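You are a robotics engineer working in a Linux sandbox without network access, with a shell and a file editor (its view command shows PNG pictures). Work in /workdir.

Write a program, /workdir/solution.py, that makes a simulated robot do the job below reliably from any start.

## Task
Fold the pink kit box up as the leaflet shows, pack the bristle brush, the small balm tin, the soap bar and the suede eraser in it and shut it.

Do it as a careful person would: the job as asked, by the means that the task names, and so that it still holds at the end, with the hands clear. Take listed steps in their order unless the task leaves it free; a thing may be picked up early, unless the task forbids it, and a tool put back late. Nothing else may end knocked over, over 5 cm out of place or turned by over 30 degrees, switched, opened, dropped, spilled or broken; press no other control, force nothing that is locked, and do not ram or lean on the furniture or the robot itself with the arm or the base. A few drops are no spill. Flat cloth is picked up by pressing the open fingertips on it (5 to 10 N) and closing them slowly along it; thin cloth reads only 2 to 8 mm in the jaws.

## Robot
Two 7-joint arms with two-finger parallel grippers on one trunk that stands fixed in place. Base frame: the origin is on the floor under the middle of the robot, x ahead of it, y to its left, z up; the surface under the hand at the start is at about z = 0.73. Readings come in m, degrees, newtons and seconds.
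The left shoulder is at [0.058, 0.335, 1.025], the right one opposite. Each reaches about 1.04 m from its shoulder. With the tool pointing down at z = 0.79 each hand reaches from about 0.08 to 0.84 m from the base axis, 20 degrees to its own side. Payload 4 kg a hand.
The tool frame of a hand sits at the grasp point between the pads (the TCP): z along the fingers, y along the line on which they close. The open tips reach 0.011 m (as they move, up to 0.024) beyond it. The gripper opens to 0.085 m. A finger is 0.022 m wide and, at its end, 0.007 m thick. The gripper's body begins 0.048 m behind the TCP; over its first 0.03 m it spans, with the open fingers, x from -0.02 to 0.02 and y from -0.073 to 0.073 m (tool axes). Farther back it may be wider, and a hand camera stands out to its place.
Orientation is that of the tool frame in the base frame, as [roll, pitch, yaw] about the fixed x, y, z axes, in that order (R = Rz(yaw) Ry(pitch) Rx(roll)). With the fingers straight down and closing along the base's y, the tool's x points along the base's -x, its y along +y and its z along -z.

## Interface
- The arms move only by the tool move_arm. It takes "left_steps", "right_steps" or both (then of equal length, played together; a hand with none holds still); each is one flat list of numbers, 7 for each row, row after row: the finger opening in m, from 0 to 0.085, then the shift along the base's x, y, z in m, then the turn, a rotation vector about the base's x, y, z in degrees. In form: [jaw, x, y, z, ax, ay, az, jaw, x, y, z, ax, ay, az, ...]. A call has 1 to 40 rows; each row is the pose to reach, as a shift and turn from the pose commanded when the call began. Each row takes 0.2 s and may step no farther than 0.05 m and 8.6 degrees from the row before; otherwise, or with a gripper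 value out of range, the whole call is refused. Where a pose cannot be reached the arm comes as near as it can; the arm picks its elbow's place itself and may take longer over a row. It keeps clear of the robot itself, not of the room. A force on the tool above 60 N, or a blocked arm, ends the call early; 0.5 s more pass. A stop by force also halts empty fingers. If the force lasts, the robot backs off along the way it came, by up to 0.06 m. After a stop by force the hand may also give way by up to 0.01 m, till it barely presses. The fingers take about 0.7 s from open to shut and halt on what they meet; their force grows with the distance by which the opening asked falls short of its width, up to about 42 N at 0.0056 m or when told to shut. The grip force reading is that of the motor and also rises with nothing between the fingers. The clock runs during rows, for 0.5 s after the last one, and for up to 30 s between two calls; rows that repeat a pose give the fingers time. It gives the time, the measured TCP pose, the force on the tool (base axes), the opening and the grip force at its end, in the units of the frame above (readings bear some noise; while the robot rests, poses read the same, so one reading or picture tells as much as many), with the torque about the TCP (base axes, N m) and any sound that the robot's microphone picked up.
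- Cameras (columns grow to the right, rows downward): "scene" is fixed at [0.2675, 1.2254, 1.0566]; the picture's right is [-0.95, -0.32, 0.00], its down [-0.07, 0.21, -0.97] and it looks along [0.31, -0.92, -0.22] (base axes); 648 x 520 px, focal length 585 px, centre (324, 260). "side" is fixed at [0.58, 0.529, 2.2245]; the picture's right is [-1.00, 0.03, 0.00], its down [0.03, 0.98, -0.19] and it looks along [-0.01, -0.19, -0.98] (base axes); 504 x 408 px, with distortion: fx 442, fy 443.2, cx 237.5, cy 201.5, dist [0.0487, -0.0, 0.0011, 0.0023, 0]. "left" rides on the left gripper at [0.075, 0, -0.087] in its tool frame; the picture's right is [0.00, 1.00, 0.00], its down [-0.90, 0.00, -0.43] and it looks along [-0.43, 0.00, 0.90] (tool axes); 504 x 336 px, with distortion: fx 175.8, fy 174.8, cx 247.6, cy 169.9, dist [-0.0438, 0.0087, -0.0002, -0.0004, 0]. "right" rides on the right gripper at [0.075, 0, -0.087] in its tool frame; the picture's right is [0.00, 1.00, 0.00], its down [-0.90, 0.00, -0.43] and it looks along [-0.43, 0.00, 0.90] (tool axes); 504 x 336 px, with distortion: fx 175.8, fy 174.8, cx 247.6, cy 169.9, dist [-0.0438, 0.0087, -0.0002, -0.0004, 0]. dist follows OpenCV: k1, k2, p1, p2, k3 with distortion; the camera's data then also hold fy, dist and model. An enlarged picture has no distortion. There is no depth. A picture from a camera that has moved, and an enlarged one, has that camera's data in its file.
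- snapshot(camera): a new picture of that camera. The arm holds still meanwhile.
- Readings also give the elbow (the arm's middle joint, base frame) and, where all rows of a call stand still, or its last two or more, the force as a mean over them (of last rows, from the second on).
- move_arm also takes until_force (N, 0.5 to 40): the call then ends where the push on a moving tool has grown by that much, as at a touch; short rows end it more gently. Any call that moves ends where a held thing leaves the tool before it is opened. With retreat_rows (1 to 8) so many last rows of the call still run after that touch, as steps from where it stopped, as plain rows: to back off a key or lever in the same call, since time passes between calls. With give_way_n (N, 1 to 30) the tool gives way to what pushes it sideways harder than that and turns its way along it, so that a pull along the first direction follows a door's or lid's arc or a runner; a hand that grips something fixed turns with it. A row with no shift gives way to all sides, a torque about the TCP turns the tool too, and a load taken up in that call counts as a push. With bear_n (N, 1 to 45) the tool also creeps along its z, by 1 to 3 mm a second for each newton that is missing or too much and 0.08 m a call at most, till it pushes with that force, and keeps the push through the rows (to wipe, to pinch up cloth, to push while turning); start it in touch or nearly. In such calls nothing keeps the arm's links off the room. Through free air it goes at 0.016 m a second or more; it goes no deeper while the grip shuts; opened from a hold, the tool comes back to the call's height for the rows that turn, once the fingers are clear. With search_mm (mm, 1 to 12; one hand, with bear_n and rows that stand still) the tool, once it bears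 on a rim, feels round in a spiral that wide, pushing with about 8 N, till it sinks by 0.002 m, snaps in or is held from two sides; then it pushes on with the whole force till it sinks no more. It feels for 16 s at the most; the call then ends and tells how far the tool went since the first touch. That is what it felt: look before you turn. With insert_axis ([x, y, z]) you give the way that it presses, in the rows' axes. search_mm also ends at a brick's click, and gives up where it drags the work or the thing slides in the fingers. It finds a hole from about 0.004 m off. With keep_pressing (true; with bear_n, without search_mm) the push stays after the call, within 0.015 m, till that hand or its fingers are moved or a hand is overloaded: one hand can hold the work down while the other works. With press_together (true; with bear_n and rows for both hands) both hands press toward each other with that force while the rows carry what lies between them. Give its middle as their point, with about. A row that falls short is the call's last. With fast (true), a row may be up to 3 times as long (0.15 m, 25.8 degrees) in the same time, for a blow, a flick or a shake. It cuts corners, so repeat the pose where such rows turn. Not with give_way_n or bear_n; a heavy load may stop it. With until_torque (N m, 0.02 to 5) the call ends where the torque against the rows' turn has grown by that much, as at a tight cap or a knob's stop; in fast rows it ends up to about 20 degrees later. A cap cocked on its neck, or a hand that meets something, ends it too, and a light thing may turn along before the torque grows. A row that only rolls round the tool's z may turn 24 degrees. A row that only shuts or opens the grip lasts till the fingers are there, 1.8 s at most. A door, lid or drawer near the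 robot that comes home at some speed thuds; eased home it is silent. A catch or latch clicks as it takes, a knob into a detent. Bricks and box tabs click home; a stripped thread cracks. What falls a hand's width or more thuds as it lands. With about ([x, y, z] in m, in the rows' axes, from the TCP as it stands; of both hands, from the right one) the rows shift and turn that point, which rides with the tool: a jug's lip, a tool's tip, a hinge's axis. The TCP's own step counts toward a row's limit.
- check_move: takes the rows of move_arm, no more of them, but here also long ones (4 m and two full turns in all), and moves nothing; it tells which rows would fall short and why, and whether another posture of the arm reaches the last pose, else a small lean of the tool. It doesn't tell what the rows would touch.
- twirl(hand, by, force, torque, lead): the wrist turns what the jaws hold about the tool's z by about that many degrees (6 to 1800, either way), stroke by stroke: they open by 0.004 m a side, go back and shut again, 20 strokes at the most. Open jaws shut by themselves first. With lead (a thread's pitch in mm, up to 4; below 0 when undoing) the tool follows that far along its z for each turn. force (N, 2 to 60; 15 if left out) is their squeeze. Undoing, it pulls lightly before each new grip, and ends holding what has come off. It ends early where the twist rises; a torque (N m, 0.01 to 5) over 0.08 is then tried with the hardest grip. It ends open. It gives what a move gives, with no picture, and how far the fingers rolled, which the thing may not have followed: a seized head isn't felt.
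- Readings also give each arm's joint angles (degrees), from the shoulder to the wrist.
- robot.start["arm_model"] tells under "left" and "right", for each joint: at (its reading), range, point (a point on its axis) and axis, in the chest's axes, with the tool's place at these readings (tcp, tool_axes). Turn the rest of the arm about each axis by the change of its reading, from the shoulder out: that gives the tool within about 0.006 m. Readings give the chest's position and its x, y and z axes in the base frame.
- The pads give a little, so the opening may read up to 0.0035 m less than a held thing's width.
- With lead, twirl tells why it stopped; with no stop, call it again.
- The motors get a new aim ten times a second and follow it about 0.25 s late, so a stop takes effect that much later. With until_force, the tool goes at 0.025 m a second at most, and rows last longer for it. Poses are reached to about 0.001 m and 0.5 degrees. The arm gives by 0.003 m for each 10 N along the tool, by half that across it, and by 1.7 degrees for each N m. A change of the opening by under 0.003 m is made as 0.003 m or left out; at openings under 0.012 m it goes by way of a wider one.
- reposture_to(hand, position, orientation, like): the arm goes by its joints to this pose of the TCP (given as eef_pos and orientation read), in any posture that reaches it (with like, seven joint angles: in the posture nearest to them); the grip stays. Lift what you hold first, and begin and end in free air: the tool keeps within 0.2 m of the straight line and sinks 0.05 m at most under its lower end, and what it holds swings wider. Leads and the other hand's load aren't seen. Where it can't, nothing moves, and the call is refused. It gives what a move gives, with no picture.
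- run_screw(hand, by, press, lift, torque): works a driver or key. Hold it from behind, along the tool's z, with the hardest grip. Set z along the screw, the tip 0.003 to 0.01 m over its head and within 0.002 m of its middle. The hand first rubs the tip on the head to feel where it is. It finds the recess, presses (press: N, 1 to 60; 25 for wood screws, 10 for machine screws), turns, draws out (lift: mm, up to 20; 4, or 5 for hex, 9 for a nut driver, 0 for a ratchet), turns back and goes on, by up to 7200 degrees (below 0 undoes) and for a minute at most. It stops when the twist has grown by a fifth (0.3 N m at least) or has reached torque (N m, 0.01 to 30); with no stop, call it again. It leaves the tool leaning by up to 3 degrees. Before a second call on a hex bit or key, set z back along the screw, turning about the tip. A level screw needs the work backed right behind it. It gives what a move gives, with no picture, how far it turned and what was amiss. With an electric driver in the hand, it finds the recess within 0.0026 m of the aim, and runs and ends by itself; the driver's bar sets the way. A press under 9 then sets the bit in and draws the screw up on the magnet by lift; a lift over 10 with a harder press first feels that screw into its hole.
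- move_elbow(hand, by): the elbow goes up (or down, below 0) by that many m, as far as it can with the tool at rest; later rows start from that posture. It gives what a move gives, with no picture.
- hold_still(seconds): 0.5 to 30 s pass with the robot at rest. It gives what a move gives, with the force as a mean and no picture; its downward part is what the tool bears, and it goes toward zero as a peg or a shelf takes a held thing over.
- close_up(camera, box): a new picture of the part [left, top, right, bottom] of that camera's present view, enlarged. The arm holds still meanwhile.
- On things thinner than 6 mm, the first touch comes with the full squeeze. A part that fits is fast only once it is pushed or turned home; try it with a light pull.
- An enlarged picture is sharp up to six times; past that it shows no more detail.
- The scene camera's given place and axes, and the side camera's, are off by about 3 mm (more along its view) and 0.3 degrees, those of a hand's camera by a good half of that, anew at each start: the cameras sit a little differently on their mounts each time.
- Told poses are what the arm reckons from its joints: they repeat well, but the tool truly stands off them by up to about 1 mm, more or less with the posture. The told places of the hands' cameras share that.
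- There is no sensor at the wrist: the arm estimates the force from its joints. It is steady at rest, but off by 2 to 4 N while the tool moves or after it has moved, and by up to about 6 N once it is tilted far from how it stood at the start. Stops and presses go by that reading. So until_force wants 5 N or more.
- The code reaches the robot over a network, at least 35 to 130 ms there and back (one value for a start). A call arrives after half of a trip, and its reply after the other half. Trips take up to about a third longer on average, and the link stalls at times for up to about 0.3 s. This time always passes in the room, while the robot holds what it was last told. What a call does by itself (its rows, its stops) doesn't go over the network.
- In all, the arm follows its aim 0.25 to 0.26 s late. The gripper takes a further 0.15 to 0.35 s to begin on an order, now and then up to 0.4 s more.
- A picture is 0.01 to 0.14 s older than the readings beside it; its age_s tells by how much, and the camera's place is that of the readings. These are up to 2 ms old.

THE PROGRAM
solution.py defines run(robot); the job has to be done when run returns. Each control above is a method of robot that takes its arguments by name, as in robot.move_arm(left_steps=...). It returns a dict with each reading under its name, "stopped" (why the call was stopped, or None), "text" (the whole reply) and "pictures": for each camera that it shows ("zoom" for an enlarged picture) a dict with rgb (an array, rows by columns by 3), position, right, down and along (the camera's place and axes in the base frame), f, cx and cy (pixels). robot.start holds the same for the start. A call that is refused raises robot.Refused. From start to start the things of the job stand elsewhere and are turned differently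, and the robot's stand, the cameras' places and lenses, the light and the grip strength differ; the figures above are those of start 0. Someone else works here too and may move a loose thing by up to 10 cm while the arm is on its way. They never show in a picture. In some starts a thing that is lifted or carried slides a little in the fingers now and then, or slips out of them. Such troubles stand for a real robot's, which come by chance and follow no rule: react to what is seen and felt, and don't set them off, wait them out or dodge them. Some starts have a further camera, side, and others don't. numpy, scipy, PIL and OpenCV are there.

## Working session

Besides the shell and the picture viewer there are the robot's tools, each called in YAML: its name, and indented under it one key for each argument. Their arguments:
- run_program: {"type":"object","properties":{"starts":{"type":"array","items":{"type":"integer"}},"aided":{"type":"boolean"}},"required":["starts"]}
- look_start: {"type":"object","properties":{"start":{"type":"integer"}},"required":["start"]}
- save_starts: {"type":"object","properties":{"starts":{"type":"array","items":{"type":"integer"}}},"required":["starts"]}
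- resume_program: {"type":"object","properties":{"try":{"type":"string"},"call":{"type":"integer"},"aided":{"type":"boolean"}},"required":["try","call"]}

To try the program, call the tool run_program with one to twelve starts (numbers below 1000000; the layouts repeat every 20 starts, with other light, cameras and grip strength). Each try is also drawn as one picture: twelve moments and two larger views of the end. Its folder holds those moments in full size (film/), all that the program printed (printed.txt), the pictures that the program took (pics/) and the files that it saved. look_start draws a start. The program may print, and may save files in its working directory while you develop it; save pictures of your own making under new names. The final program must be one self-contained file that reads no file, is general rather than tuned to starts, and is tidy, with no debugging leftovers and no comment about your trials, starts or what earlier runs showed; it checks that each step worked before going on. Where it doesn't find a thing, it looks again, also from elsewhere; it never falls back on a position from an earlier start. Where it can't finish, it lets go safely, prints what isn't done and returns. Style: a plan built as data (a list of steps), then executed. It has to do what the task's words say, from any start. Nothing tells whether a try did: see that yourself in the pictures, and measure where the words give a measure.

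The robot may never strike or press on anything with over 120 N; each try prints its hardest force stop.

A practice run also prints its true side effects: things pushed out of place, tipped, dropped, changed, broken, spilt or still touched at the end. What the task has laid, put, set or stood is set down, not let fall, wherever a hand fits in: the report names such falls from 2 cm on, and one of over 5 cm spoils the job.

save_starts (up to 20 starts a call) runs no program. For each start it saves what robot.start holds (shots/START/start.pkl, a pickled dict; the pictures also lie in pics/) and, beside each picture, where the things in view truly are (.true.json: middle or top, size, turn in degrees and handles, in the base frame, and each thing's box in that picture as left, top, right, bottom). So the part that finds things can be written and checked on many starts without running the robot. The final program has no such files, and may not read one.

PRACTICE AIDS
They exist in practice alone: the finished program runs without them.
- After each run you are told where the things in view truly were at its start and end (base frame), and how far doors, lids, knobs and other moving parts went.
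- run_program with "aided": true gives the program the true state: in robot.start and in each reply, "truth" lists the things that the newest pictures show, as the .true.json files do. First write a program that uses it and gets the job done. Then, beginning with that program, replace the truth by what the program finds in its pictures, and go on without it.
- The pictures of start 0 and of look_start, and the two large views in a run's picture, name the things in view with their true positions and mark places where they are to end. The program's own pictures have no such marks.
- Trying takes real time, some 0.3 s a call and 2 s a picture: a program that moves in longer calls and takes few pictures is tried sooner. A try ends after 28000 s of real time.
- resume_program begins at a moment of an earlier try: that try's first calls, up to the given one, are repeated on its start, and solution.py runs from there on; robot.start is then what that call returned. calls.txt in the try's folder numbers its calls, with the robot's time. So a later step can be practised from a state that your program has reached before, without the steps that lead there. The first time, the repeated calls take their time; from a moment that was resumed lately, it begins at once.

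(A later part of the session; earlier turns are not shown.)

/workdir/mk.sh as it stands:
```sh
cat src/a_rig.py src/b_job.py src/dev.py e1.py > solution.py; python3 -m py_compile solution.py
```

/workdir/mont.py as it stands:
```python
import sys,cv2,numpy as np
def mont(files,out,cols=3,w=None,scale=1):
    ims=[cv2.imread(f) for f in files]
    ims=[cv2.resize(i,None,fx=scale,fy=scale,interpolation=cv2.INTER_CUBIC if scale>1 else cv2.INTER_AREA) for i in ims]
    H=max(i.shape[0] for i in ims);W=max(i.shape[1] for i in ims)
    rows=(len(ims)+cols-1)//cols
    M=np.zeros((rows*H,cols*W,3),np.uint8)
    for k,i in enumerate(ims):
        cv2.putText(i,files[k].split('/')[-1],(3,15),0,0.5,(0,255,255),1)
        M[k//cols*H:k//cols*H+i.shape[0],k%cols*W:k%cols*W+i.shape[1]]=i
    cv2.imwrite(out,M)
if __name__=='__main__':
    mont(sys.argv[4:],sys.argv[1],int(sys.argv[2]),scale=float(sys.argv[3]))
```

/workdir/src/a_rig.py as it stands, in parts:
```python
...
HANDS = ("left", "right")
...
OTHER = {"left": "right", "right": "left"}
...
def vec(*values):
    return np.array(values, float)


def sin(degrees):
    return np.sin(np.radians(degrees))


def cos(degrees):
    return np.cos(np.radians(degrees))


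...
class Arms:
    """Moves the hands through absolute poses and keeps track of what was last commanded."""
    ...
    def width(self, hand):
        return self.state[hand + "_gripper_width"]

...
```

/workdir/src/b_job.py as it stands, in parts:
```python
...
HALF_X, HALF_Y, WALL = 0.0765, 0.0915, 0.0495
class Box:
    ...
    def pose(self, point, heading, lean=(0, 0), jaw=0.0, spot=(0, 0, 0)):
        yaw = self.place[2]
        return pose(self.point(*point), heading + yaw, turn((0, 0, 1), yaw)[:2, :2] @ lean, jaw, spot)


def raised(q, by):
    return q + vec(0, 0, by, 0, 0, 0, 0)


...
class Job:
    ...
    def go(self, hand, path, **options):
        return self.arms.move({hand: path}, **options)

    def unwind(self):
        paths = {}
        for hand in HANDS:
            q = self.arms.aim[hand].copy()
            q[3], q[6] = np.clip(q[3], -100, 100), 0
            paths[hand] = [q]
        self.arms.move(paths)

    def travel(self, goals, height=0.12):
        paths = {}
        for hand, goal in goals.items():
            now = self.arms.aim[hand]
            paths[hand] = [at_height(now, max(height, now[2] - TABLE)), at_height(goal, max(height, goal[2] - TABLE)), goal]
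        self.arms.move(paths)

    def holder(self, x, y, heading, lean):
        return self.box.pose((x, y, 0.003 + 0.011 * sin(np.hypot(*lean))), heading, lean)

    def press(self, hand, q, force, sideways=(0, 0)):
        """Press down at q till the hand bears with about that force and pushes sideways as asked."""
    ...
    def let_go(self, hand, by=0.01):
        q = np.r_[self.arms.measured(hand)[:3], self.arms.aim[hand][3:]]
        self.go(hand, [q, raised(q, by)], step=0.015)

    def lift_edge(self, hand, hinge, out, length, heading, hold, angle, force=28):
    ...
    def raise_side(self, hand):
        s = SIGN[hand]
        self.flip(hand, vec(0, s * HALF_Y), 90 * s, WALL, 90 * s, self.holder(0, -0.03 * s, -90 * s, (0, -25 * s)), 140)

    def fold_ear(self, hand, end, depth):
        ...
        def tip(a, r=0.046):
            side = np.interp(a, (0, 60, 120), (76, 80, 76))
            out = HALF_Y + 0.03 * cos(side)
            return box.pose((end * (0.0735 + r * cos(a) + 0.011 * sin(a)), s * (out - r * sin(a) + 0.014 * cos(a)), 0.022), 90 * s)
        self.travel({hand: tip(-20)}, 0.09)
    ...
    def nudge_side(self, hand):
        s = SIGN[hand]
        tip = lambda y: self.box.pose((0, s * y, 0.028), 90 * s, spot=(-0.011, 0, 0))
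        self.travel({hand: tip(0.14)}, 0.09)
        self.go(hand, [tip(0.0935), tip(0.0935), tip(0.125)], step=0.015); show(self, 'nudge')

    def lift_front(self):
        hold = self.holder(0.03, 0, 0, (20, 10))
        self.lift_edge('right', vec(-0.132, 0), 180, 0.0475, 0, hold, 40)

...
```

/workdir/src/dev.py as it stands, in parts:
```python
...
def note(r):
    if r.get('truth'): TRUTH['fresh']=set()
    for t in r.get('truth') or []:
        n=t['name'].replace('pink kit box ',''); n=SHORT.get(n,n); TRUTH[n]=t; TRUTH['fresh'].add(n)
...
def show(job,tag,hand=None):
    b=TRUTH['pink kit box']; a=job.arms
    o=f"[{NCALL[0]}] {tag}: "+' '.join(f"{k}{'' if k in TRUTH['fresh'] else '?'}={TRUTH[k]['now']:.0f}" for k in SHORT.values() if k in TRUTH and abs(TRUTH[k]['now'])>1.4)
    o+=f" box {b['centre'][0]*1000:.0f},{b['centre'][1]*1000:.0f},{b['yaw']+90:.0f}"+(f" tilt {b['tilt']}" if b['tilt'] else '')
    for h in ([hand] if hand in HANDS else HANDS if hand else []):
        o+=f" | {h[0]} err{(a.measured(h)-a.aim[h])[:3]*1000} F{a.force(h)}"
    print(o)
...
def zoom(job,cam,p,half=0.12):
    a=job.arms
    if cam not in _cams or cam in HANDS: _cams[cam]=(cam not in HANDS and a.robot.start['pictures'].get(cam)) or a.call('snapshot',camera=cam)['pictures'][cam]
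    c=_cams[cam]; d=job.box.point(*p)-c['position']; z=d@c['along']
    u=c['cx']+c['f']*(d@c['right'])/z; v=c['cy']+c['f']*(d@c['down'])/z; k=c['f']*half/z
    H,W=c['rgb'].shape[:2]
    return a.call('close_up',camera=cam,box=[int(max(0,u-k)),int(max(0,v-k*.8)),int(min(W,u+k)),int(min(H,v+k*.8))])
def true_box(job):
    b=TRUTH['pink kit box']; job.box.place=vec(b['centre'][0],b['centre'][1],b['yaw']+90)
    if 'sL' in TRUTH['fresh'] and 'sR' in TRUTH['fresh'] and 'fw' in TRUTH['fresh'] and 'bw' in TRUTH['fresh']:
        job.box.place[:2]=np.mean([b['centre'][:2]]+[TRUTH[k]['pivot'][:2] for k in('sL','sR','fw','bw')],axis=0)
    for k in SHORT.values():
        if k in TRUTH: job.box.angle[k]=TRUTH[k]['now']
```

```bash
cd /workdir; ls runs/021_start19/pics | head -20; python3 mont.py v/a.png 2 1.0 runs/021_start19/pics/*zoom*.png; head -30 runs/021_start19/printed.txt | cut -c1-200
```

```text
000_left.json
000_left.png
000_right.json
000_right.png
000_scene.json
000_scene.png
000_side.json
000_side.png
078_zoom.json
078_zoom.png
082_zoom.json
082_zoom.png
084_zoom.json
084_zoom.png
[7] edge lag=18.9 shift=[-1.5  0.3]:  box 435,155,0 | l err[ 4.4  2.5 17.1] F[-0.4  9.4 43.3] | r err[ -0.2 -18.9   0.9] F[ -5.  -28.1  10.6]
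[8] up: sR=30 box 436,159,0 | r err[ -0.4 -15.2  -0.7] F[ -2.3 -21.2   6.3]
[9] flip: sR=10 box 436,159,0 | r err[-0.9  0.   0.5] F[-1.4 -1.4 -0.6]
[11] over: sR=135 box 436,159,0 | r err[-0.  -0.8  1.9] F[-1.9 -2.8  4.5]
[12] rest: sR=68 box 436,159,0 | r err[-0.7 -0.8  0.4] F[-1.3  1.1 -0.7]
[14] ear: sR=69 feR=137 box 436,159,0 | r err[-0.  -0.5  0.1] F[-0.1  0.8 -0.2]
[15] rest: sR=66 feR=68 box 436,158,0
[17] ear: sR=68 feR=68 beR=136 box 436,158,0 | r err[-0.7  0.2 -0.2] F[0.7 1.3 1.5]
[18] rest: sR=66 feR=68 beR=68 box 436,158,0
[20] nudge: sR=68 feR=68 beR=68 box 436,158,0
[27] edge lag=13.2 shift=[-0.1  0.3]: sR=68 feR=68 beR=68 box 436,159,0 | l err[-0.6 13.2  1.1] F[-0.6 26.1  5.1] | r err[ 5.5  1.5 23.8] F[-3.1 -9.9 38.3]
[28] up: sL=36 sR=68 feR=68 beR=68 box 436,159,0 | l err[-0.4 11.6  3.2] F[-2.2 24.6 10.6]
[29] flip: sL=13 sR=68 feR=68 beR=68 box 436,159,0 | l err[ 0.3  0.  -0.3] F[1.7 1.1 0.5]
[31] over: sL=136 sR=68 feL=-4 feR=68 beL=-4 beR=68 box 436,159,0 | l err[-0.4  2.5  1. ] F[-2.   7.1  5.4]
[32] rest: sL=69 sR=68 feR=68 beR=68 box 436,159,0 | l err[ 0.6 -0.8  0. ] F[-0.8  1.4  1. ]
[34] ear: sL=72 sR=68 feL=137 feR=68 beR=68 box 436,159,0 | l err[ 0.2 -0.  -0.5] F[-0.1 -0.4  3.2]
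[35] rest: sL=67 sR=68 feL=68 feR=68 beR=68 box 436,159,0
[37] ear: sL=70 sR=68 feL=68 feR=68 beL=136 beR=68 box 436,159,0 | l err[ 0.3 -0.5 -0.1] F[ 0.2 -0.7 -1. ]
[38] rest: sL=67 sR=68 feL=68 feR=68 beL=68 beR=68 box 436,160,0
[40] nudge: sL=69 sR=68 feL=68 feR=68 beL=68 beR=68 box 436,160,0
[49] edge lag=19.5 shift=[-1.6  0.4]: sL=69 sR=68 feL=68 feR=68 beL=68 beR=68 box 436,159,0 | l err[12.8 -1.4 22.1] F[ 6.8 -0.1 41. ] | r err[-19.5   0.4   1. ] F[-26.8  -0.3   8. ]
[50] up: sL=69 sR=68 feL=68 feR=68 beL=68 beR=68 top=14 in=21 box 436,159,0 | r err[-17.2   0.6   2.9] F[-24.1  -3.6   9.4]
[51] flip: sL=69 sR=68 feL=68 feR=68 beL=68 beR=68 in=5 box 436,159,0 | r err[-0.7 -0.5 -0.1] F[0.4 0.7 0.9]
[53] roll 3 25: sL=69 sR=68 feL=68 feR=68 beL=68 beR=68 fw=3 top=2 in=7 box 436,159,0 | r err[-3.6 -0.4 -0.6] F[-3.2  1.1 -1. ]
[54] roll 12 32: sL=69 sR=68 feL=68 feR=68 beL=68 beR=68 fw=7 top=9 in=15 box 436,159,0 | r err[-5.9 -0.6 -0.8] F[-7.8 -2.   2.2]
[55] roll 25 35: sL=69 sR=68 feL=68 feR=68 beL=68 beR=68 fw=13 top=22 in=21 box 436,159,0 | r err[-5.1 -0.5  0.4] F[-7.1 -1.4  0.4]
[56] roll 40 35: sL=69 sR=68 feL=68 feR=68 beL=68 beR=68 fw=23 top=33 in=22 box 436,159,0 | r err[-2.9 -0.5 -0.2] F[-4.3  0.6  0.6]
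[57] roll 55 35: sL=69 sR=68 feL=68 feR=68 beL=68 beR=68 fw=40 top=36 in=21 box 436,159,0 | r err[-1.9  0.1  0.7] F[-4.8 -1.   1.7]
[58] roll 70 35: sL=66 sR=65 feL=73 feR=72 beL=68 beR=68 fw=56 top=35 in=20 box 436,159,0 | r err[-1.   0.2  1.4] F[-4.  -0.5  1.8]
[59] roll 85 35: sL=64 sR=63 feL=81 feR=82 beL=68 beR=68 fw=72 top=35 in=20 box 436,159,0 | r err[-0.5  0.   1.1] F[-2.9 -0.3  2.5]
```

View /workdir/v/a.png

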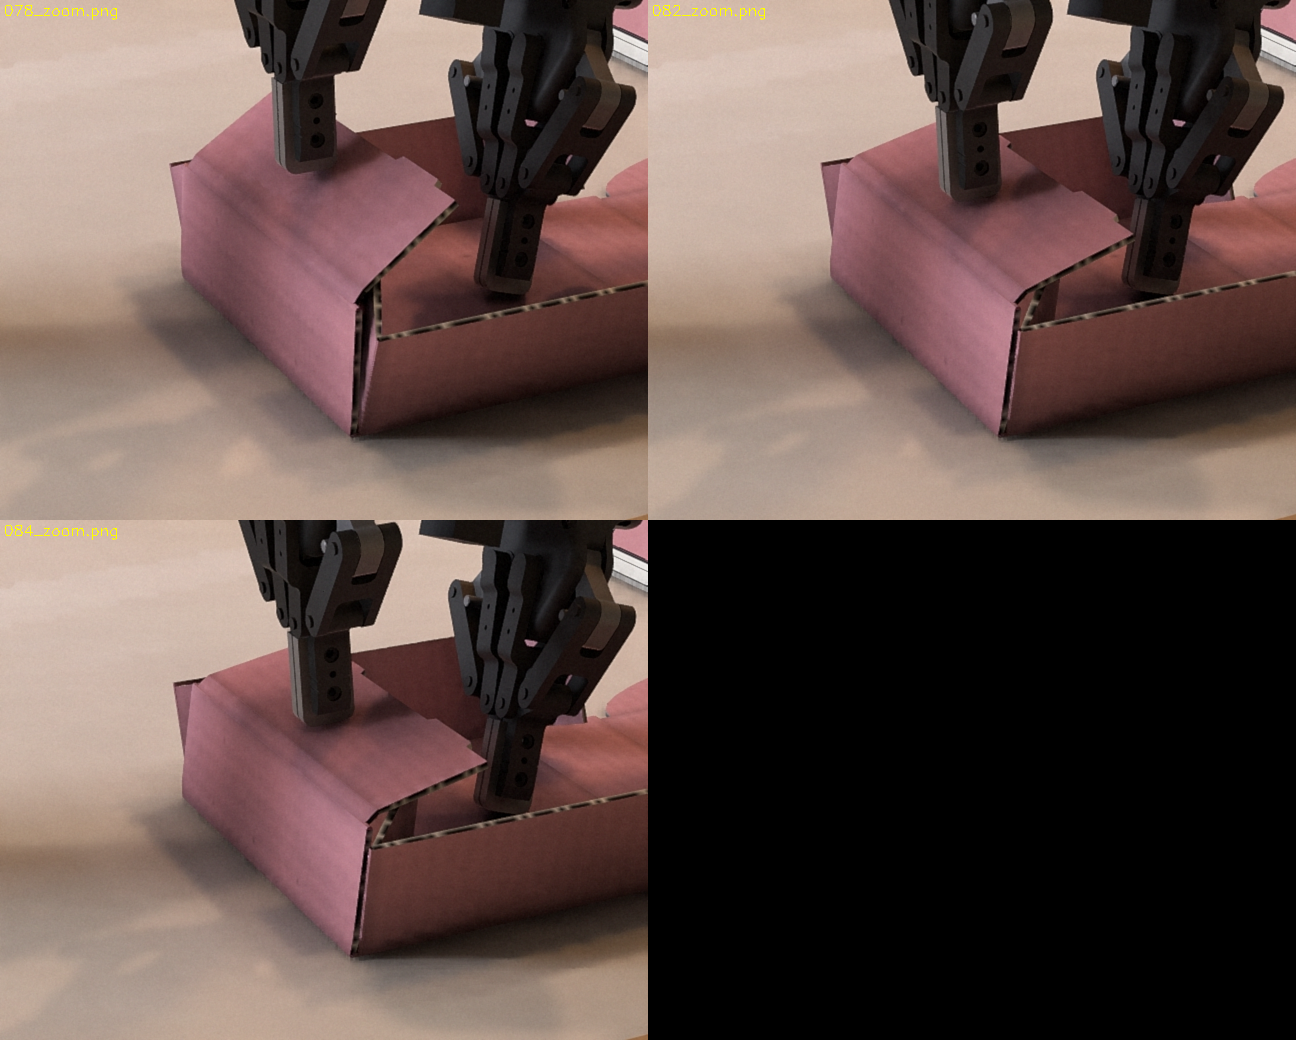

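```bash
cd /workdir; for r in 012 013 014; do echo == $r; cut -c1-220 runs/${r}_start19/printed.txt | tail -22; done
```

```text
== 012
    rest [-150.2   34.8] [ 1.   2.5 -0.5] 3.5 [0.436, 0.154, 0.731] 0
    edge [-140.9   -0.3] [ -2.4 -14.7   4.2] 2.9 [0.436, 0.153, 0.731] 0
    15 [-140.3    6.3] [ -1.2 -14.3  -0.4] 10.6 [0.436, 0.153, 0.731] 0
    30 [-137.4   15. ] [ -3.  -19.9   3.2] 21.2 [0.437, 0.154, 0.731] 0
    45 [-132.    25.3] [ -2.8 -22.4  10.2] 34.9 [0.437, 0.154, 0.731] 0
    rest [-149.6   34.8] [-0.6  1.   0.2] 12.3 [0.437, 0.154, 0.731] 0
    45 [-127.8   30.7] [-1.6 -7.7  0.5] 40.9 [0.437, 0.154, 0.731] 0
    rest [-150.    49.2] [-0.8 -0.8 -2. ] 15.0 [0.437, 0.154, 0.731] 0
    60 [-116.1   38.5] [-3.2 -7.2  1.2] 59.5 [0.437, 0.154, 0.731] 0
    rest [-149.4   50.2] [ 0.2  0.7 -1.6] 26.1 [0.437, 0.154, 0.731] 0
    75 [-105.8   41.9] [-4.3 -5.3  1.9] 73.2 [0.437, 0.154, 0.731] 0
    rest [-149.8   50.6] [-1.5 -0.8 -0.7] 33.7 [0.437, 0.153, 0.731] 0
    90 [-94.1  44.3] [-2.1 -3.6  0.4] 88.6 [0.437, 0.153, 0.731] 0
    rest [-150.2   49.7] [-0.3 -0.9  0.1] 42.1 [0.437, 0.153, 0.731] 0
    105 [-83.   42.3] [ 1.4 -4.   0.2] 103.7 [0.437, 0.153, 0.731] 0
    rest [-150.2   49.6] [-1.3  0.8 -1.1] 50.2 [0.437, 0.153, 0.731] 0
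    120 [-72.4  38. ] [-0.6 -2.3  4.1] 119.2 [0.437, 0.153, 0.731] 0
    rest [-149.9   50.2] [-1.6 -0.8 -1.7] 58.7 [0.437, 0.153, 0.731] 0
    140 [-62.2  29.6] [-2.  -2.6  4.8] 136.7 [0.437, 0.153, 0.731] 0
    rest [-150.5   50.3] [-0.7 -0.8 -1.1] 68.1 [0.437, 0.153, 0.731] 0
    later [-150.1   49.9] [-0.9 -0.7 -1. ] 68.1 [0.437, 0.153, 0.731] 0
     {'right side': 68.1, 'right back ear': -0.8, 'right front ear': -0.8} [0.437, 0.153, 0.731] -90.0 0
== 013
    150 [-62.8  27.7] [-2.4 -7.8  5.7] 140.0 -9.0 [0.437, 0.153, 0.731]
    rest [-129.5   40. ] [-0.2  0.2 -0.8] 73.1 -0.9 [0.437, 0.153, 0.731]
    150 [-62.8  27.8] [-3.  -9.3  5.9] 140.1 -9.2 [0.437, 0.153, 0.731]
    held [-61.5  26.7] [-2.2 -7.3  3.8] 142.7 -18.4 [0.437, 0.153, 0.731]
    rest [-129.7   39.9] [-1.9  0.3 -1.3] 84.8 -6.9 [0.437, 0.153, 0.731]
    165 [-59.2  23.7] [ -3.9 -16.4  13.1] 147.4 -26.9 [0.437, 0.153, 0.731]
    rest [-129.7   39.6] [-0.6 -0.5 -1.1] 75.8 -15.6 [0.437, 0.152, 0.731]
    180 [-55.7  16.3] [ -2.5 -10.7  11.3] 159.0 -68.2 [0.437, 0.152, 0.731]
    rest [-129.7   40. ] [-1.2 -0.4 -0.3] 89.1 -36.2 [0.437, 0.152, 0.731]
    190 [-54.8  14.3] [ -8.2 -17.7  28.8] 161.9 -78.9 [0.437, 0.152, 0.731]
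Traceback (most recent call last):
  File "solution.py", line 89, in run
    if a==190 and not hold:g.zoom('scene',c+A(0,-0.05,0.03),0.15)
                           ~~~~~~^^^^^^^^^^^^^^^^^^^^^^^^^^^^^^^^
  File "solution.py", line 66, in zoom
    c=s.pics[cam] if hasattr(s,'pics') else s.robot.start['pictures'][cam]
                                            ~~~~~~~~~~~~~~~~~~~~~~~~~^^^^^
KeyError: 'scene'
== 014
    130 47.2 [-71.1  34.9] [-0.5 -2.9  0.5] 126.6 -0.8
    held 57.8 [-71.2  35.4] [ 0.1 -3.   0.6] 126.2 -0.8
    rest 60.1 [-134.2   39.9] [-1.5 -0.9 -0.4] 70.5 -0.8
    later 62.7 [-133.9   39.9] [-1.5 -0.8 -0.3] 70.5 -0.8
    later 71.3 [-134.    39.9] [-1.6 -0.8 -0.2] 70.5 -0.8
    130 73.6 [-71.  35.] [ 0.  -4.5 -3.5] 127.5 -0.8
    rest 76.0 [-134.3   39.6] [-0.6  0.4 -0.8] 70.8 -0.8
    130 78.3 [-70.9  34.9] [ 0.1 -2.7 -1.4] 127.7 -0.8
    held 108.9 [-71.   35.4] [ 0.2 -2.5 -1.1] 127.7 -0.8
    rest 111.2 [-134.6   39.6] [-0.4  1.5 -1.1] 72.0 -0.8
    later 113.8 [-134.6   39.5] [-0.7  1.5 -1.4] 72.0 -0.8
    later 122.3 [-134.6   39.5] [-0.8  1.5 -1.3] 72.0 -0.7
    130 124.7 [-71.2  35.2] [-1.7 -2.  -0.9] 128.3 -0.7
    rest 127.2 [-134.3   39.6] [-1.   1.2 -0.6] 72.2 -0.7
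    100 129.6 [-90.8  41.3] [ 0.7 -1.9 -0.6] 102.0 -0.7
    rest 131.9 [-134.2   39.6] [-0.2  0.2 -1.6] 72.2 -0.7
```

```bash
cd /workdir; python3 - <<'E'
s=open('src/b_job.py').read()
s=s.replace("s * (out - r * sin(a) + 0.014 * cos(a)), 0.022), 90 * s)","s * (out - r * sin(a) + 0.014 * cos(a)), 0.028), 90 * s)")
a=s.index('    def lift_front')
s=s[:a]+'''    @staticmethod
    def chain(wall, roll, reach):
        """The point (x, z) on the outside of the inner wall, `reach` from its crease, and its slope."""
        top = min(90, 0.6 * roll)
        way = lambda a: vec(-cos(a), sin(a))
        a = wall + roll
        return vec(-HALF_X, 0.0015) + 0.0485 * way(wall) + 0.007 * way(wall + top) + reach * way(a) + 0.0015 * way(a - 90)

    def lift_front(self):
        hold = self.holder(0.03, 0, 0, (20, 10))
        self.lift_edge('right', vec(-0.1285, 0), 180, 0.051, 0, hold, 48)
        tip = lambda x, z: self.box.pose((x, 0, z), 0, spot=(0.011, 0, 0))
        path = [tip(*(self.chain(w, r, 0.0475) + (push, -0.014))) for w, r, push in ((3, 22, .002), (9, 32, .004), (18, 45, .004), (32, 52, .003), (48, 54, 0))]
        self.go('right', [tip(-0.188, 0.005), tip(-0.188, 0.001), tip(-0.188, 0.001), tip(-0.175, 0.001)] + path, step=0.015); show(self, 'front up', 'right')
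        self.go('right', [path[-2], raised(path[-3], 0.01), tip(-0.185, 0.07)], step=0.02); show(self, 'front rest')
        self.let_go('left')

    def stand_sides(self):
        box = self.box
        around = lambda y, z, jaw: box.pose((-0.015, y, z), 180, jaw=jaw)
        ears = lambda y, z: box.pose((0.079, y, z), 0, jaw=0.085)
        self.travel({'right': around(-0.104, 0.07, 0.05), 'left': ears(0.014, 0.075)})
        self.go('right', [around(-0.104, 0.008, 0.05), around(-0.098, 0.007, 0.028), around(-0.0935, 0.006, 0.014), around(-0.0915, 0.005, 0.006)], step=0.02); show(self, 'around', 'right')
        self.go('left', [ears(0.014, 0.058), ears(0.007, 0.05), ears(0, 0.044)], step=0.008); show(self, 'ears', 'left')
        self.press('left', ears(0, 0.044), 20); show(self, 'ears', 'left')
        self.go('right', [around(-0.0915, 0.006, 0.025), around(-0.0915, 0.07, 0.025)]); show(self, 'off')
        zoom(self, 'scene', (0.03, 0, 0.03), 0.15)

    def roll_front(self):
        box, hand = self.box, 'right'
        fingers = lambda x, z, jaw: box.pose((x - jaw / 2, 0, z), -90, jaw=jaw)
        self.travel({hand: fingers(-0.185, 0.035, 0)})
        for w, r in ((25, 35), (40, 50), (55, 54), (70, 54), (85, 54), (91, 66), (91, 80)):
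            x, z = self.chain(w, r, 0.0475) - (0, 0.014) if w + r < 100 else self.chain(w, r, 0.036)
            self.go(hand, [fingers(x - 0.005, z, np.interp(w, (40, 85), (0, 0.05)))], step=0.012); show(self, f'roll {w} {r}', hand)
        for r in (95, 110, 125, 140, 155, 168, 180):
            x, z = self.chain(90, r, 0.034)
            self.go(hand, [fingers(x, z, x + 0.078)] * 2, step=0.012); show(self, f'roll {r} w={self.arms.width(hand)*1000:.1f} g={self.arms.state["right_grip_force"]}', hand)
            if r in (110, 155, 180): zoom(self, 'scene', (-0.05, 0, 0.03), 0.13)
'''
open('src/b_job.py','w').write(s)
E
cat > e1.py <<'E'
def run(robot):
    note(robot.start)
    job=Job(robot); true_box(job); job.unwind()
    for h in ('right','left'):
        job.raise_side(h); true_box(job)
        job.fold_ear(h,-1,135)
        job.fold_ear(h,1,165); job.nudge_side(h); job.let_go(OTHER[h]); true_box(job)
    job.lift_front(); true_box(job)
    job.stand_sides(); true_box(job)
    job.roll_front()
E
sh mk.sh
```

```text
(no output)
```

run_program:
  starts: [19]
  aided: true

```text
start 19: the program ran to its end; ended at 148 s after 82 calls; force stops 0; side effects: ck box left back ear is still touched; ck box right back ear is still touched; picture: runs/022_start19/film.png
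truly, at the start (base frame, m): pink kit box middle [0.435, 0.155, 0.731], turned -90.0 degrees; bristle brush middle [0.505, -0.16, 0.749], turned -90.0 degrees; pink kit box inside top [0.437, 0.155, 0.733], turned -90.0 degrees; small balm tin middle [0.43, -0.095, 0.748], turned -90.0 degrees; soap bar middle [0.425, -0.188, 0.748], turned -86.0 degrees; suede eraser middle [0.352, -0.13, 0.747], turned -95.0 degrees; goods board middle [0.43, -0.14, 0.734], turned -90.0 degrees; pink kit box front wall middle [0.334, 0.155, 0.731], turned to -0.0 degrees (shut 90.0, open 0.0); pink kit box back wall middle [0.537, 0.155, 0.731], turned to -0.0 degrees (shut 90.0, open 0.0); pink kit box right side middle [0.435, 0.039, 0.731], turned to 0.0 degrees (shut 90.0, open 0.0); pink kit box left side middle [0.435, 0.271, 0.731], turned to 0.0 degrees (shut 90.0, open 0.0); pink kit box wall top middle [0.306, 0.155, 0.731], turned to -0.0 degrees (shut 90.0, open 0.0); pink kit box right back ear middle [0.536, 0.039, 0.731], turned to 0.0 degrees (shut 90.0, open 0.0); pink kit box right front ear middle [0.333, 0.039, 0.731], turned to -0.0 degrees (shut 90.0, open 0.0); pink kit box inner wall middle [0.279, 0.155, 0.731], turned to 0.0 degrees (shut 90.0, open 0.0); pink kit box left front ear middle [0.333, 0.271, 0.731], turned to -0.0 degrees (shut 90.0, open 0.0)
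truly, at the end (base frame, m): pink kit box middle [0.437, 0.159, 0.731], turned -90.0 degrees; bristle brush middle [0.505, -0.16, 0.749], turned -90.0 degrees; pink kit box inside top [0.438, 0.159, 0.733], turned -90.0 degrees; small balm tin middle [0.43, -0.095, 0.748], turned -90.0 degrees; soap bar middle [0.425, -0.188, 0.748], turned -86.0 degrees; suede eraser middle [0.352, -0.13, 0.747], turned -95.0 degrees; pink kit box front wall middle [0.335, 0.158, 0.732], turned to 0.0 degrees (shut 90.0, open 0.0); pink kit box back wall middle [0.538, 0.159, 0.731], turned to 0.0 degrees (shut 90.0, open 0.0); pink kit box right back ear middle [0.516, 0.095, 0.755], turned to 78.1 degrees (shut 90.0, open 0.0); pink kit box left front ear middle [0.353, 0.222, 0.755], turned to 69.5 degrees (shut 90.0, open 0.0); pink kit box right front ear middle [0.352, 0.095, 0.755], turned to 66.2 degrees (shut 90.0, open 0.0); pink kit box wall top middle [0.308, 0.158, 0.732], turned to 1.0 degrees (shut 90.0, open 0.0); pink kit box left back ear middle [0.514, 0.222, 0.755], turned to 80.6 degrees (shut 90.0, open 0.0); pink kit box inner wall middle [0.282, 0.158, 0.742], turned to 23.4 degrees (shut 90.0, open 0.0); pink kit box left side middle [0.436, 0.249, 0.756], turned to 92.1 degrees (shut 90.0, open 0.0); pink kit box right side middle [0.437, 0.068, 0.756], turned to 92.1 degrees (shut 90.0, open 0.0)
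truly, parts that move: pink kit box front wall turns from 90 (shut) to 0 (open) degrees: -0 at the start, -0.1 to 40.2 on the way, 0 at the end; pink kit box back wall turns from 90 (shut) to 0 (open) degrees: -0 at the start, -0 to 0.1 on the way, 0 at the end; pink kit box right side turns from 90 (shut) to 0 (open) degrees: 0 at the start, 0 to 134.7 on the way, 92.1 at the end; pink kit box left side turns from 90 (shut) to 0 (open) degrees: 0 at the start, 0 to 136.1 on the way, 92.1 at the end; pink kit box wall top turns from 90 (shut) to 0 (open) degrees: -0 at the start, -0 to 14.7 on the way, 1 at the end; pink kit box right back ear turns from 90 (shut) to 0 (open) degrees: 0 at the start, -1.1 to 157.4 on the way, 78.1 at the end; pink kit box right front ear turns from 90 (shut) to 0 (open) degrees: -0 at the start, -1.1 to 134.5 on the way, 66.2 at the end; pink kit box inner wall turns from 90 (shut) to 0 (open) degrees: 0 at the start, 0 to 52.1 on the way, 23.4 at the end
]
[52] flip: sL=69 sR=68 feL=70 feR=67 beL=83 beR=80 in=17 box 438,157,0 | r err[ 0.   0.  -0.2] F[ 0.6 -1.2  1.6]
[53] front up: sL=69 sR=68 feL=70 feR=67 beL=83 beR=80 fw=40 top=15 in=52 box 438,157,0 | r err[-2.8  0.2  1. ] F[-4.7 -0.8  3.7]
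[54] front rest: sL=69 sR=68 feL=70 feR=67 beL=83 beR=80 fw=16 in=24 box 438,157,0
[57] around: sL=69 sR=85 feL?=70 feR=67 beL=83 beR=80 fw=15 in=23 box 437,159,0 | r err[-0.5 -0.4  0.3] F[-0.9  0.6 -0.4]
[58] ears: sL=84 sR=85 feL?=70 feR=67 beL=82 beR=80 fw=15 in=23 box 437,159,0 | l err[ 1.  -0.3  2. ] F[0.5 0.2 5.5]
[62] ears: sL=92 sR=92 feL?=70 feR=66 beL=81 beR=78 in?=23 box 437,159,0 | l err[ 4.  -3.8 13. ] F[-1.4 -0.3 24.3]
[63] off: sL=92 sR=92 feL?=70 feR=66 beL=81 beR=78 in?=23 box 437,159,0
[66] roll 25 35: sL?=92 sR=92 feL=70 feR=66 beL=81 beR=78 in=23 box 437,159,0 | r err[-0.2  0.1  0.5] F[-1.1  1.1 -1.1]
[67] roll 40 50: sL?=92 sR=92 feL=70 feR=66 beL=81 beR=78 in=23 box 437,159,0 | r err[-0.2 -0.   0.3] F[-0.4 -0.2 -0.5]
[68] roll 55 54: sL?=92 sR=92 feL=70 feR=66 beL=81 beR=78 in=23 box 437,159,0 | r err[-0.1  0.3  0.2] F[-2.5  0.2 -1. ]
[69] roll 70 54: sL?=92 sR=92 feL=70 feR=66 beL=81 beR=78 in=23 box 437,159,0 | r err[-0.2  0.4 -0.1] F[-1.6  0.7 -0.5]
[70] roll 85 54: sL?=92 sR=92 feL=70 feR=66 beL=81 beR=78 in=23 box 437,159,0 | r err[0.1 0.2 0.5] F[ 0.   1.3 -0.6]
[71] roll 91 66: sL?=92 sR=92 feL=70 feR=66 beL=81 beR=78 in=23 box 437,159,0 | r err[-0.5 -0.1  0.1] F[-0.3  1.5  0.7]
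[72] roll 91 80: sL?=92 sR=92 feL=70 feR=66 beL=81 beR=78 in=23 box 437,159,0 | r err[-0.2  0.6  0. ] F[-0.5  0.4  0.2]
[73] roll 95 w=42.0 g=0.2: sL=92 sR=92 feL=70 feR=66 beL=81 beR=78 in=23 box 437,159,0 | r err[ 0.1 -0.2 -0. ] F[ 0.5 -0.4 -0.9]
[74] roll 110 w=42.0 g=0.1: sL=92 sR=92 feL=70 feR=66 beL=81 beR=78 in=23 box 437,159,0 | r err[-0.5 -0.2 -0.2] F[-1.  -0.7  0.3]
[76] roll 125 w=36.8 g=0.0: sL=92 sR=92 feL=70 feR=66 beL=81 beR=78 in=23 box 437,159,0 | r err[ 0.  -0.5  0.3] F[-1.   0.3  1.9]
[77] roll 140 w=32.0 g=0.1: sL=92 sR=92 feL=70 feR=66 beL=81 beR=78 in=23 box 437,159,0 | r err[-0.3 -0.1 -0.1] F[-1.7 -1.2  0.3]
[78] roll 155 w=24.0 g=0.1: sL=92 sR=92 feL=70 feR=66 beL=81 beR=78 in=23 box 437,159,0 | r err[-0.5 -0.3  0.8] F[ 0.2  0.6 -0.1]
[80] roll 168 w=16.8 g=0.0: sL=92 sR=92 feL=70 feR=66 beL=81 beR=78 in=23 box 437,159,0 | r err[-0.3  0.4 -0.1] F[-1.4  0.   0.1]
[81] roll 180 w=10.0 g=0.0: sL=92 sR=92 feL=70 feR=66 beL=81 beR=78 in=23 box 437,159,0 | r err[ 0.  -0.   0.3] F[-1.6 -0.5 -0.9]
```

```bash
cd /workdir; python3 - <<'E'
s=open('src/b_job.py').read()
s=s.replace('''        path = [tip(*(self.chain(w, r, 0.0475) + (push, -0.014))) for w, r, push in ((3, 22, .002), (9, 32, .004), (18, 45, .004), (32, 52, .003), (48, 54, 0))]''',
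'''        path = [tip(*(self.chain(w, r, 0.0475) + (push, -0.014))) for w, r, push in ((3, 22, .002), (9, 32, .004), (18, 45, .004), (30, 55, .004))]
        path += [tip(*(self.chain(w, 62, 0.035) + (0.003, 0))) for w in (45, 58, 70, 80)]''')
s=s.replace("[path[-2], raised(path[-3], 0.01), tip(-0.185, 0.07)]","[raised(path[-2], 0.005), raised(path[-3], 0.01), tip(-0.16, 0.1)]")
s=s.replace('''        self.travel({hand: fingers(-0.185, 0.035, 0)})
        for w, r in ((25, 35), (40, 50), (55, 54), (70, 54), (85, 54), (91, 66), (91, 80)):''','''        self.travel({hand: fingers(-0.175, 0.045, 0)}, 0.13)
        for w, r in ((30, 35), (42, 50), (55, 58), (70, 60), (85, 60), (91, 66), (91, 80)):''')
s=s.replace("ears(0.014, 0.075)})","ears(0.014, 0.075)}, 0.13)")
open('src/b_job.py','w').write(s)
E
sed -i 's/job.fold_ear(h,-1,135)/job.fold_ear(h,-1,165)/' e1.py
sh mk.sh
```

```text
(no output)
```

run_program:
  starts: [19]
  aided: true

```text
start 19: the program ran to its end; ended at 149 s after 82 calls; force stops 0; side effects: ck box front is still touched; ck box inner is still touched; ck box right back ear is still touched; ck box left back ear is still touched; picture: runs/023_start19/film.png
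truly, at the start (base frame, m): pink kit box middle [0.435, 0.155, 0.731], turned -90.0 degrees; bristle brush middle [0.505, -0.16, 0.749], turned -90.0 degrees; pink kit box inside top [0.437, 0.155, 0.733], turned -90.0 degrees; small balm tin middle [0.43, -0.095, 0.748], turned -90.0 degrees; soap bar middle [0.425, -0.188, 0.748], turned -86.0 degrees; suede eraser middle [0.352, -0.13, 0.747], turned -95.0 degrees; goods board middle [0.43, -0.14, 0.734], turned -90.0 degrees; pink kit box front wall middle [0.334, 0.155, 0.731], turned to -0.0 degrees (shut 90.0, open 0.0); pink kit box back wall middle [0.537, 0.155, 0.731], turned to -0.0 degrees (shut 90.0, open 0.0); pink kit box right side middle [0.435, 0.039, 0.731], turned to 0.0 degrees (shut 90.0, open 0.0); pink kit box left side middle [0.435, 0.271, 0.731], turned to 0.0 degrees (shut 90.0, open 0.0); pink kit box wall top middle [0.306, 0.155, 0.731], turned to -0.0 degrees (shut 90.0, open 0.0); pink kit box right back ear middle [0.536, 0.039, 0.731], turned to 0.0 degrees (shut 90.0, open 0.0); pink kit box right front ear middle [0.333, 0.039, 0.731], turned to -0.0 degrees (shut 90.0, open 0.0); pink kit box inner wall middle [0.279, 0.155, 0.731], turned to 0.0 degrees (shut 90.0, open 0.0); pink kit box left front ear middle [0.333, 0.271, 0.731], turned to -0.0 degrees (shut 90.0, open 0.0)
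truly, at the end (base frame, m): pink kit box middle [0.436, 0.16, 0.731], turned -90.0 degrees; bristle brush middle [0.505, -0.16, 0.749], turned -90.0 degrees; pink kit box inside top [0.437, 0.16, 0.733], turned -90.0 degrees; small balm tin middle [0.43, -0.095, 0.748], turned -90.0 degrees; soap bar middle [0.425, -0.188, 0.748], turned -86.0 degrees; suede eraser middle [0.352, -0.13, 0.747], turned -95.0 degrees; pink kit box wall top middle [0.361, 0.16, 0.784], turned to 20.8 degrees (shut 90.0, open 0.0); pink kit box inner wall middle [0.371, 0.16, 0.764], turned to 136.6 degrees (shut 90.0, open 0.0); pink kit box front wall middle [0.359, 0.16, 0.756], turned to 90.6 degrees (shut 90.0, open 0.0); pink kit box back wall middle [0.537, 0.161, 0.732], turned to 0.0 degrees (shut 90.0, open 0.0); pink kit box right back ear middle [0.515, 0.097, 0.755], turned to 77.7 degrees (shut 90.0, open 0.0); pink kit box left front ear middle [0.362, 0.222, 0.755], turned to 90.1 degrees (shut 90.0, open 0.0); pink kit box right front ear middle [0.363, 0.099, 0.755], turned to 90.1 degrees (shut 90.0, open 0.0); pink kit box left back ear middle [0.516, 0.225, 0.755], turned to 75.7 degrees (shut 90.0, open 0.0); pink kit box left side middle [0.436, 0.251, 0.756], turned to 92.0 degrees (shut 90.0, open 0.0); pink kit box right side middle [0.436, 0.07, 0.756], turned to 92.0 degrees (shut 90.0, open 0.0)
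truly, parts that move: pink kit box front wall turns from 90 (shut) to 0 (open) degrees: -0 at the start, -0.1 to 90.6 on the way, 90.6 at the end; pink kit box back wall turns from 90 (shut) to 0 (open) degrees: -0 at the start, -0 to 1.3 on the way, 0 at the end; pink kit box right side turns from 90 (shut) to 0 (open) degrees: 0 at the start, 0 to 135.9 on the way, 92 at the end; pink kit box left side turns from 90 (shut) to 0 (open) degrees: 0 at the start, 0 to 137.2 on the way, 92 at the end; pink kit box wall top turns from 90 (shut) to 0 (open) degrees: -0 at the start, -0 to 20.8 on the way, 20.8 at the end; pink kit box right back ear turns from 90 (shut) to 0 (open) degrees: 0 at the start, -2.5 to 158 on the way, 77.7 at the end; pink kit box right front ear turns from 90 (shut) to 0 (open) degrees: -0 at the start, -2.5 to 157.7 on the way, 90.1 at the end; pink kit box inner wall turns from 90 (shut) to 0 (open) degrees: 0 at the start, 0 to 138.3 on the way, 136.6 at the end
 -0.5  2.5]
[54] front rest: sL=69 sR=68 feL=84 feR=81 beL=80 beR=84 fw=42 in=22 box 436,158,0
[57] around: sL=69 sR=85 feL?=84 feR=81 beL=80 beR=84 fw=42 in=22 box 436,161,0 | r err[-0.3  0.4  0.6] F[-0.4  0.7  2.5]
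[58] ears: sL=85 sR=85 feL?=84 feR=81 beL=80 beR=82 fw=41 in=22 box 436,161,0 | l err[ 0.8 -0.5  1.3] F[0.4 0.8 4.7]
[62] ears: sL=92 sR=92 feL?=84 feR=88 beL=76 beR=78 fw=40 in=22 box 436,160,0 | l err[ 4.5 -3.5 11.9] F[-0.3 -2.1 21.6]
[63] off: sL=92 sR=92 feL?=84 feR=88 beL=75 beR=78 fw=40 in=22 box 436,160,0 tilt 1
[66] roll 30 35: sL?=92 sR=92 feL=88 feR=88 beL=75 beR=78 fw=43 in=22 box 435,160,0 tilt 1 | r err[-0.2 -0.2 -0.1] F[-1.3 -0.9 -1.1]
[67] roll 42 50: sL?=92 sR=92 feL=89 feR=89 beL=75 beR=78 fw=61 top=2 in=24 box 435,160,0 tilt 1 | r err[ 0.2 -0.5 -0.4] F[-2.4 -0.6 -0.2]
[68] roll 55 58: sL?=92 sR=92 feL=89 feR=89 beL=75 beR=78 fw=75 top=3 in=24 box 435,160,0 tilt 1 | r err[ 0.1 -0.4 -0.5] F[-3.1  0.6 -0.6]
[69] roll 70 60: sL?=92 sR=92 feL=90 feR=90 beL=76 beR=78 fw=88 top=4 in=26 box 435,160,0 tilt 1 | r err[-0.8 -0.2 -0.6] F[-1.5  0.8 -0.3]
[70] roll 85 60: sL?=92 sR=92 feL=90 feR=90 beL=76 beR=78 fw=90 top=11 in=38 box 436,160,0 tilt 1 | r err[-0.5  0.5 -0.3] F[-2.1  1.6  0.6]
[71] roll 91 66: sL?=92 sR=92 feL=90 feR=90 beL=76 beR=78 fw=90 top=14 in=45 box 436,160,0 tilt 1 | r err[-0.7  0.2  0.3] F[-4.4 -0.9  2.4]
[72] roll 91 80: sL?=92 sR=92 feL=90 feR=90 beL=76 beR=78 fw=90 top=15 in=53 box 436,160,0 | r err[0.3 0.5 0.9] F[-2.   0.2  3.9]
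[73] roll 95 w=44.0 g=1.8: sL=92 sR=92 feL=90 feR=90 beL=76 beR=78 fw=90 top=17 in=60 box 436,160,0 | r err[0.6 0.5 2.7] F[-1.3 -0.2  5.5]
[74] roll 110 w=44.0 g=5.2: sL=92 sR=92 feL=90 feR=90 beL=76 beR=78 fw=90 top=18 in=72 box 436,160,0 | r err[-0.5  1.1  5.8] F[-3.5 -0.5 10.6]
[76] roll 125 w=40.4 g=6.4: sL=92 sR=92 feL=90 feR=90 beL=76 beR=78 fw=90 top=16 in=100 box 436,160,0 | r err[-1.2  1.8  5.3] F[-5.4 -0.4 10.8]
[77] roll 140 w=35.2 g=7.7: sL=92 sR=92 feL=90 feR=90 beL=76 beR=78 fw=90 top=15 in=133 box 436,160,0 | r err[-1.   1.9  6.2] F[-5.2 -1.6 10.3]
[78] roll 155 w=34.8 g=22.6: sL=92 sR=92 feL=90 feR=90 beL=76 beR=78 fw=91 top=16 in=138 box 436,160,0 | r err[2.  1.9 9.2] F[-0.5 -0.9 13.6]
[80] roll 168 w=34.4 g=22.1: sL=92 sR=92 feL=90 feR=90 beL=76 beR=78 fw=91 top=19 in=138 box 436,160,0 | r err[ 5.4  1.9 11.7] F[ 2.4 -2.3 17.5]
[81] roll 180 w=34.0 g=20.9: sL=92 sR=92 feL=90 feR=90 beL=76 beR=78 fw=91 top=21 in=137 box 436,160,0 | r err[ 8.6  1.9 12.8] F[ 6.1 -1.2 18.2]
```

```bash
cd /workdir; python3 mont.py v/a.png 2 1.0 runs/023_start19/pics/*zoom*.png; grep -n "" runs/023_start19/calls.txt | sed -n '50,66p' | cut -c1-120; grep -E "^\[(4[0-9]|5[0-4])\]" runs/023_start19/printed.txt | cut -c1-220
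```

```text
50:50 97.5 s move_arm
51:51 99.2 s move_arm
52:52 100.6 s move_arm
53:53 105.0 s move_arm
54:54 107.6 s move_arm
55:55 108.7 s move_arm
56:56 115.4 s move_arm
57:57 117.4 s move_arm
58:58 119.3 s move_arm
59:59 120.1 s move_arm
60:60 121.0 s move_arm
61:61 121.8 s move_arm
62:62 122.5 s move_arm
63:63 124.8 s move_arm
64:64 124.9 s close_up
65:65 132.6 s move_arm
66:66 133.8 s move_arm
[41] nudge: sL=70 sR=69 feL=84 feR=81 beL=80 beR=84 box 436,158,0
[50] edge lag=21.8 shift=[-1.6  0.5]: sL=70 sR=69 feL=84 feR=81 beL=80 beR=84 box 436,158,0 | l err[13.3 -3.6 22. ] F[10.2 -1.3 41.1] | r err[-21.8   0.3   1.1] F[-26.8  -1.9   6.5]
[51] up: sL=70 sR=69 feL=84 feR=81 beL=80 beR=84 top=7 in=49 box 436,158,0 | r err[-11.4   0.5   7.2] F[-16.7  -6.1  18. ]
[52] flip: sL=70 sR=69 feL=84 feR=81 beL=80 beR=84 in=21 box 436,158,0 | r err[-0.5 -0.7 -0.7] F[-1.3 -0.9 -0.8]
[53] front up: sL=69 sR=68 feL=95 feR=96 beL=80 beR=84 fw=89 top=10 in=40 box 436,158,0 | r err[0.4 0.1 1.8] F[-1.7 -0.5  2.5]
[54] front rest: sL=69 sR=68 feL=84 feR=81 beL=80 beR=84 fw=42 in=22 box 436,158,0
```

View /workdir/v/a.png

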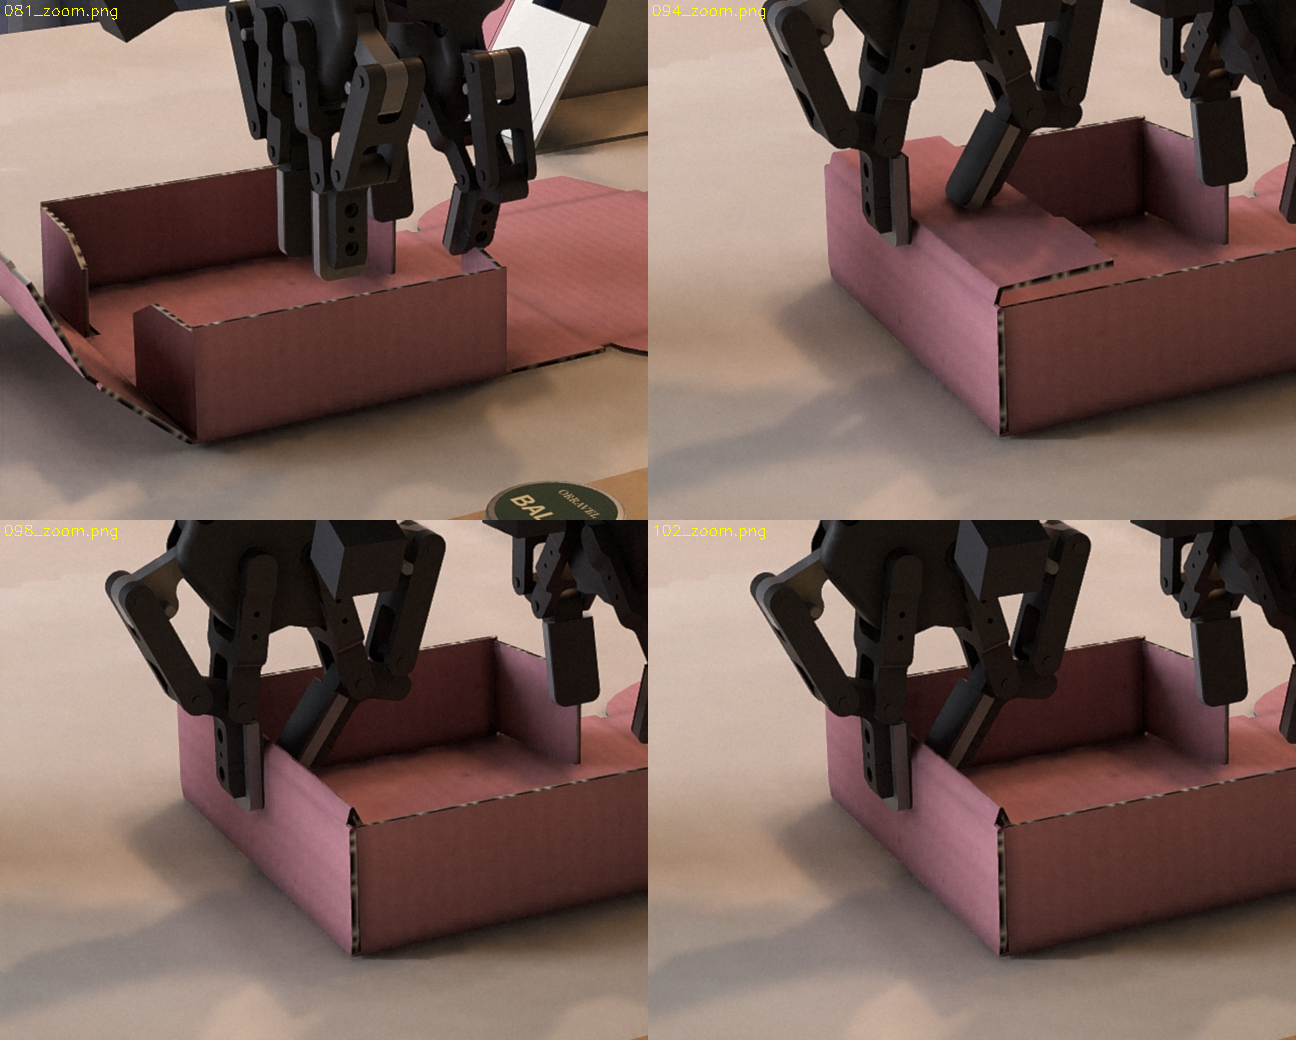

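```bash
cd /workdir; python3 - <<'E'
s=open('src/dev.py').read()
s+='''
_move=Arms.move
AIMS={}
def move(self,*a,**k):
    r=_move(self,*a,**k); AIMS[round(self.state['time'],1)]={h:self.aim[h].tolist() for h in HANDS}
    pickle.dump(AIMS,open('aims.pkl','wb')); return r
Arms.move=move
def resumed(robot,heads=None,aims=None):
    note(robot.start); robot.start.setdefault('arm_model',{'left':{'axis':[[0,0,-1]]*7},'right':{'axis':[[0,0,1]]*7}}); robot.start.setdefault('pictures',{})
    job=Job(robot); true_box(job)
    if aims:
        for h in HANDS: job.arms.aim[h]=np.array(aims[h])
    print({h:job.arms.aim[h].round(3).tolist() for h in HANDS})
    return job
'''
open('src/dev.py','w').write(s)
E
cat > e1.py <<'E'
def run(robot):
    job=resumed(robot); box=job.box; hand='right'; a=job.arms
    fingers = lambda x, z: box.pose(((x - 0.078) / 2, 0, z), -90, jaw=x + 0.078)
    for i,(x,z) in enumerate(((-30,62),(-30,46),(-20,39),(-23,24),(-31,14),(-43,12),(-58,12),(-66,12),(-69,12),(-72,12))):
        job.go(hand,[fingers(x/1000,z/1000)]*2,step=0.012); show(job, f'roll {x} {z} w={a.width(hand)*1000:.1f} g={a.state["right_grip_force"]}', hand)
        if i in (2,4,6,9): zoom(job, 'scene', (-0.05, 0, 0.03), 0.13)
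    job.go(hand,[fingers(-0.06,0.012)]*3); show(job,'open')
    job.go(hand,[fingers(-0.06,0.07)]); show(job,'up')
    zoom(job, 'scene', (-0.05, 0, 0.03), 0.13)
E
sh mk.sh
```

```text
(no output)
```

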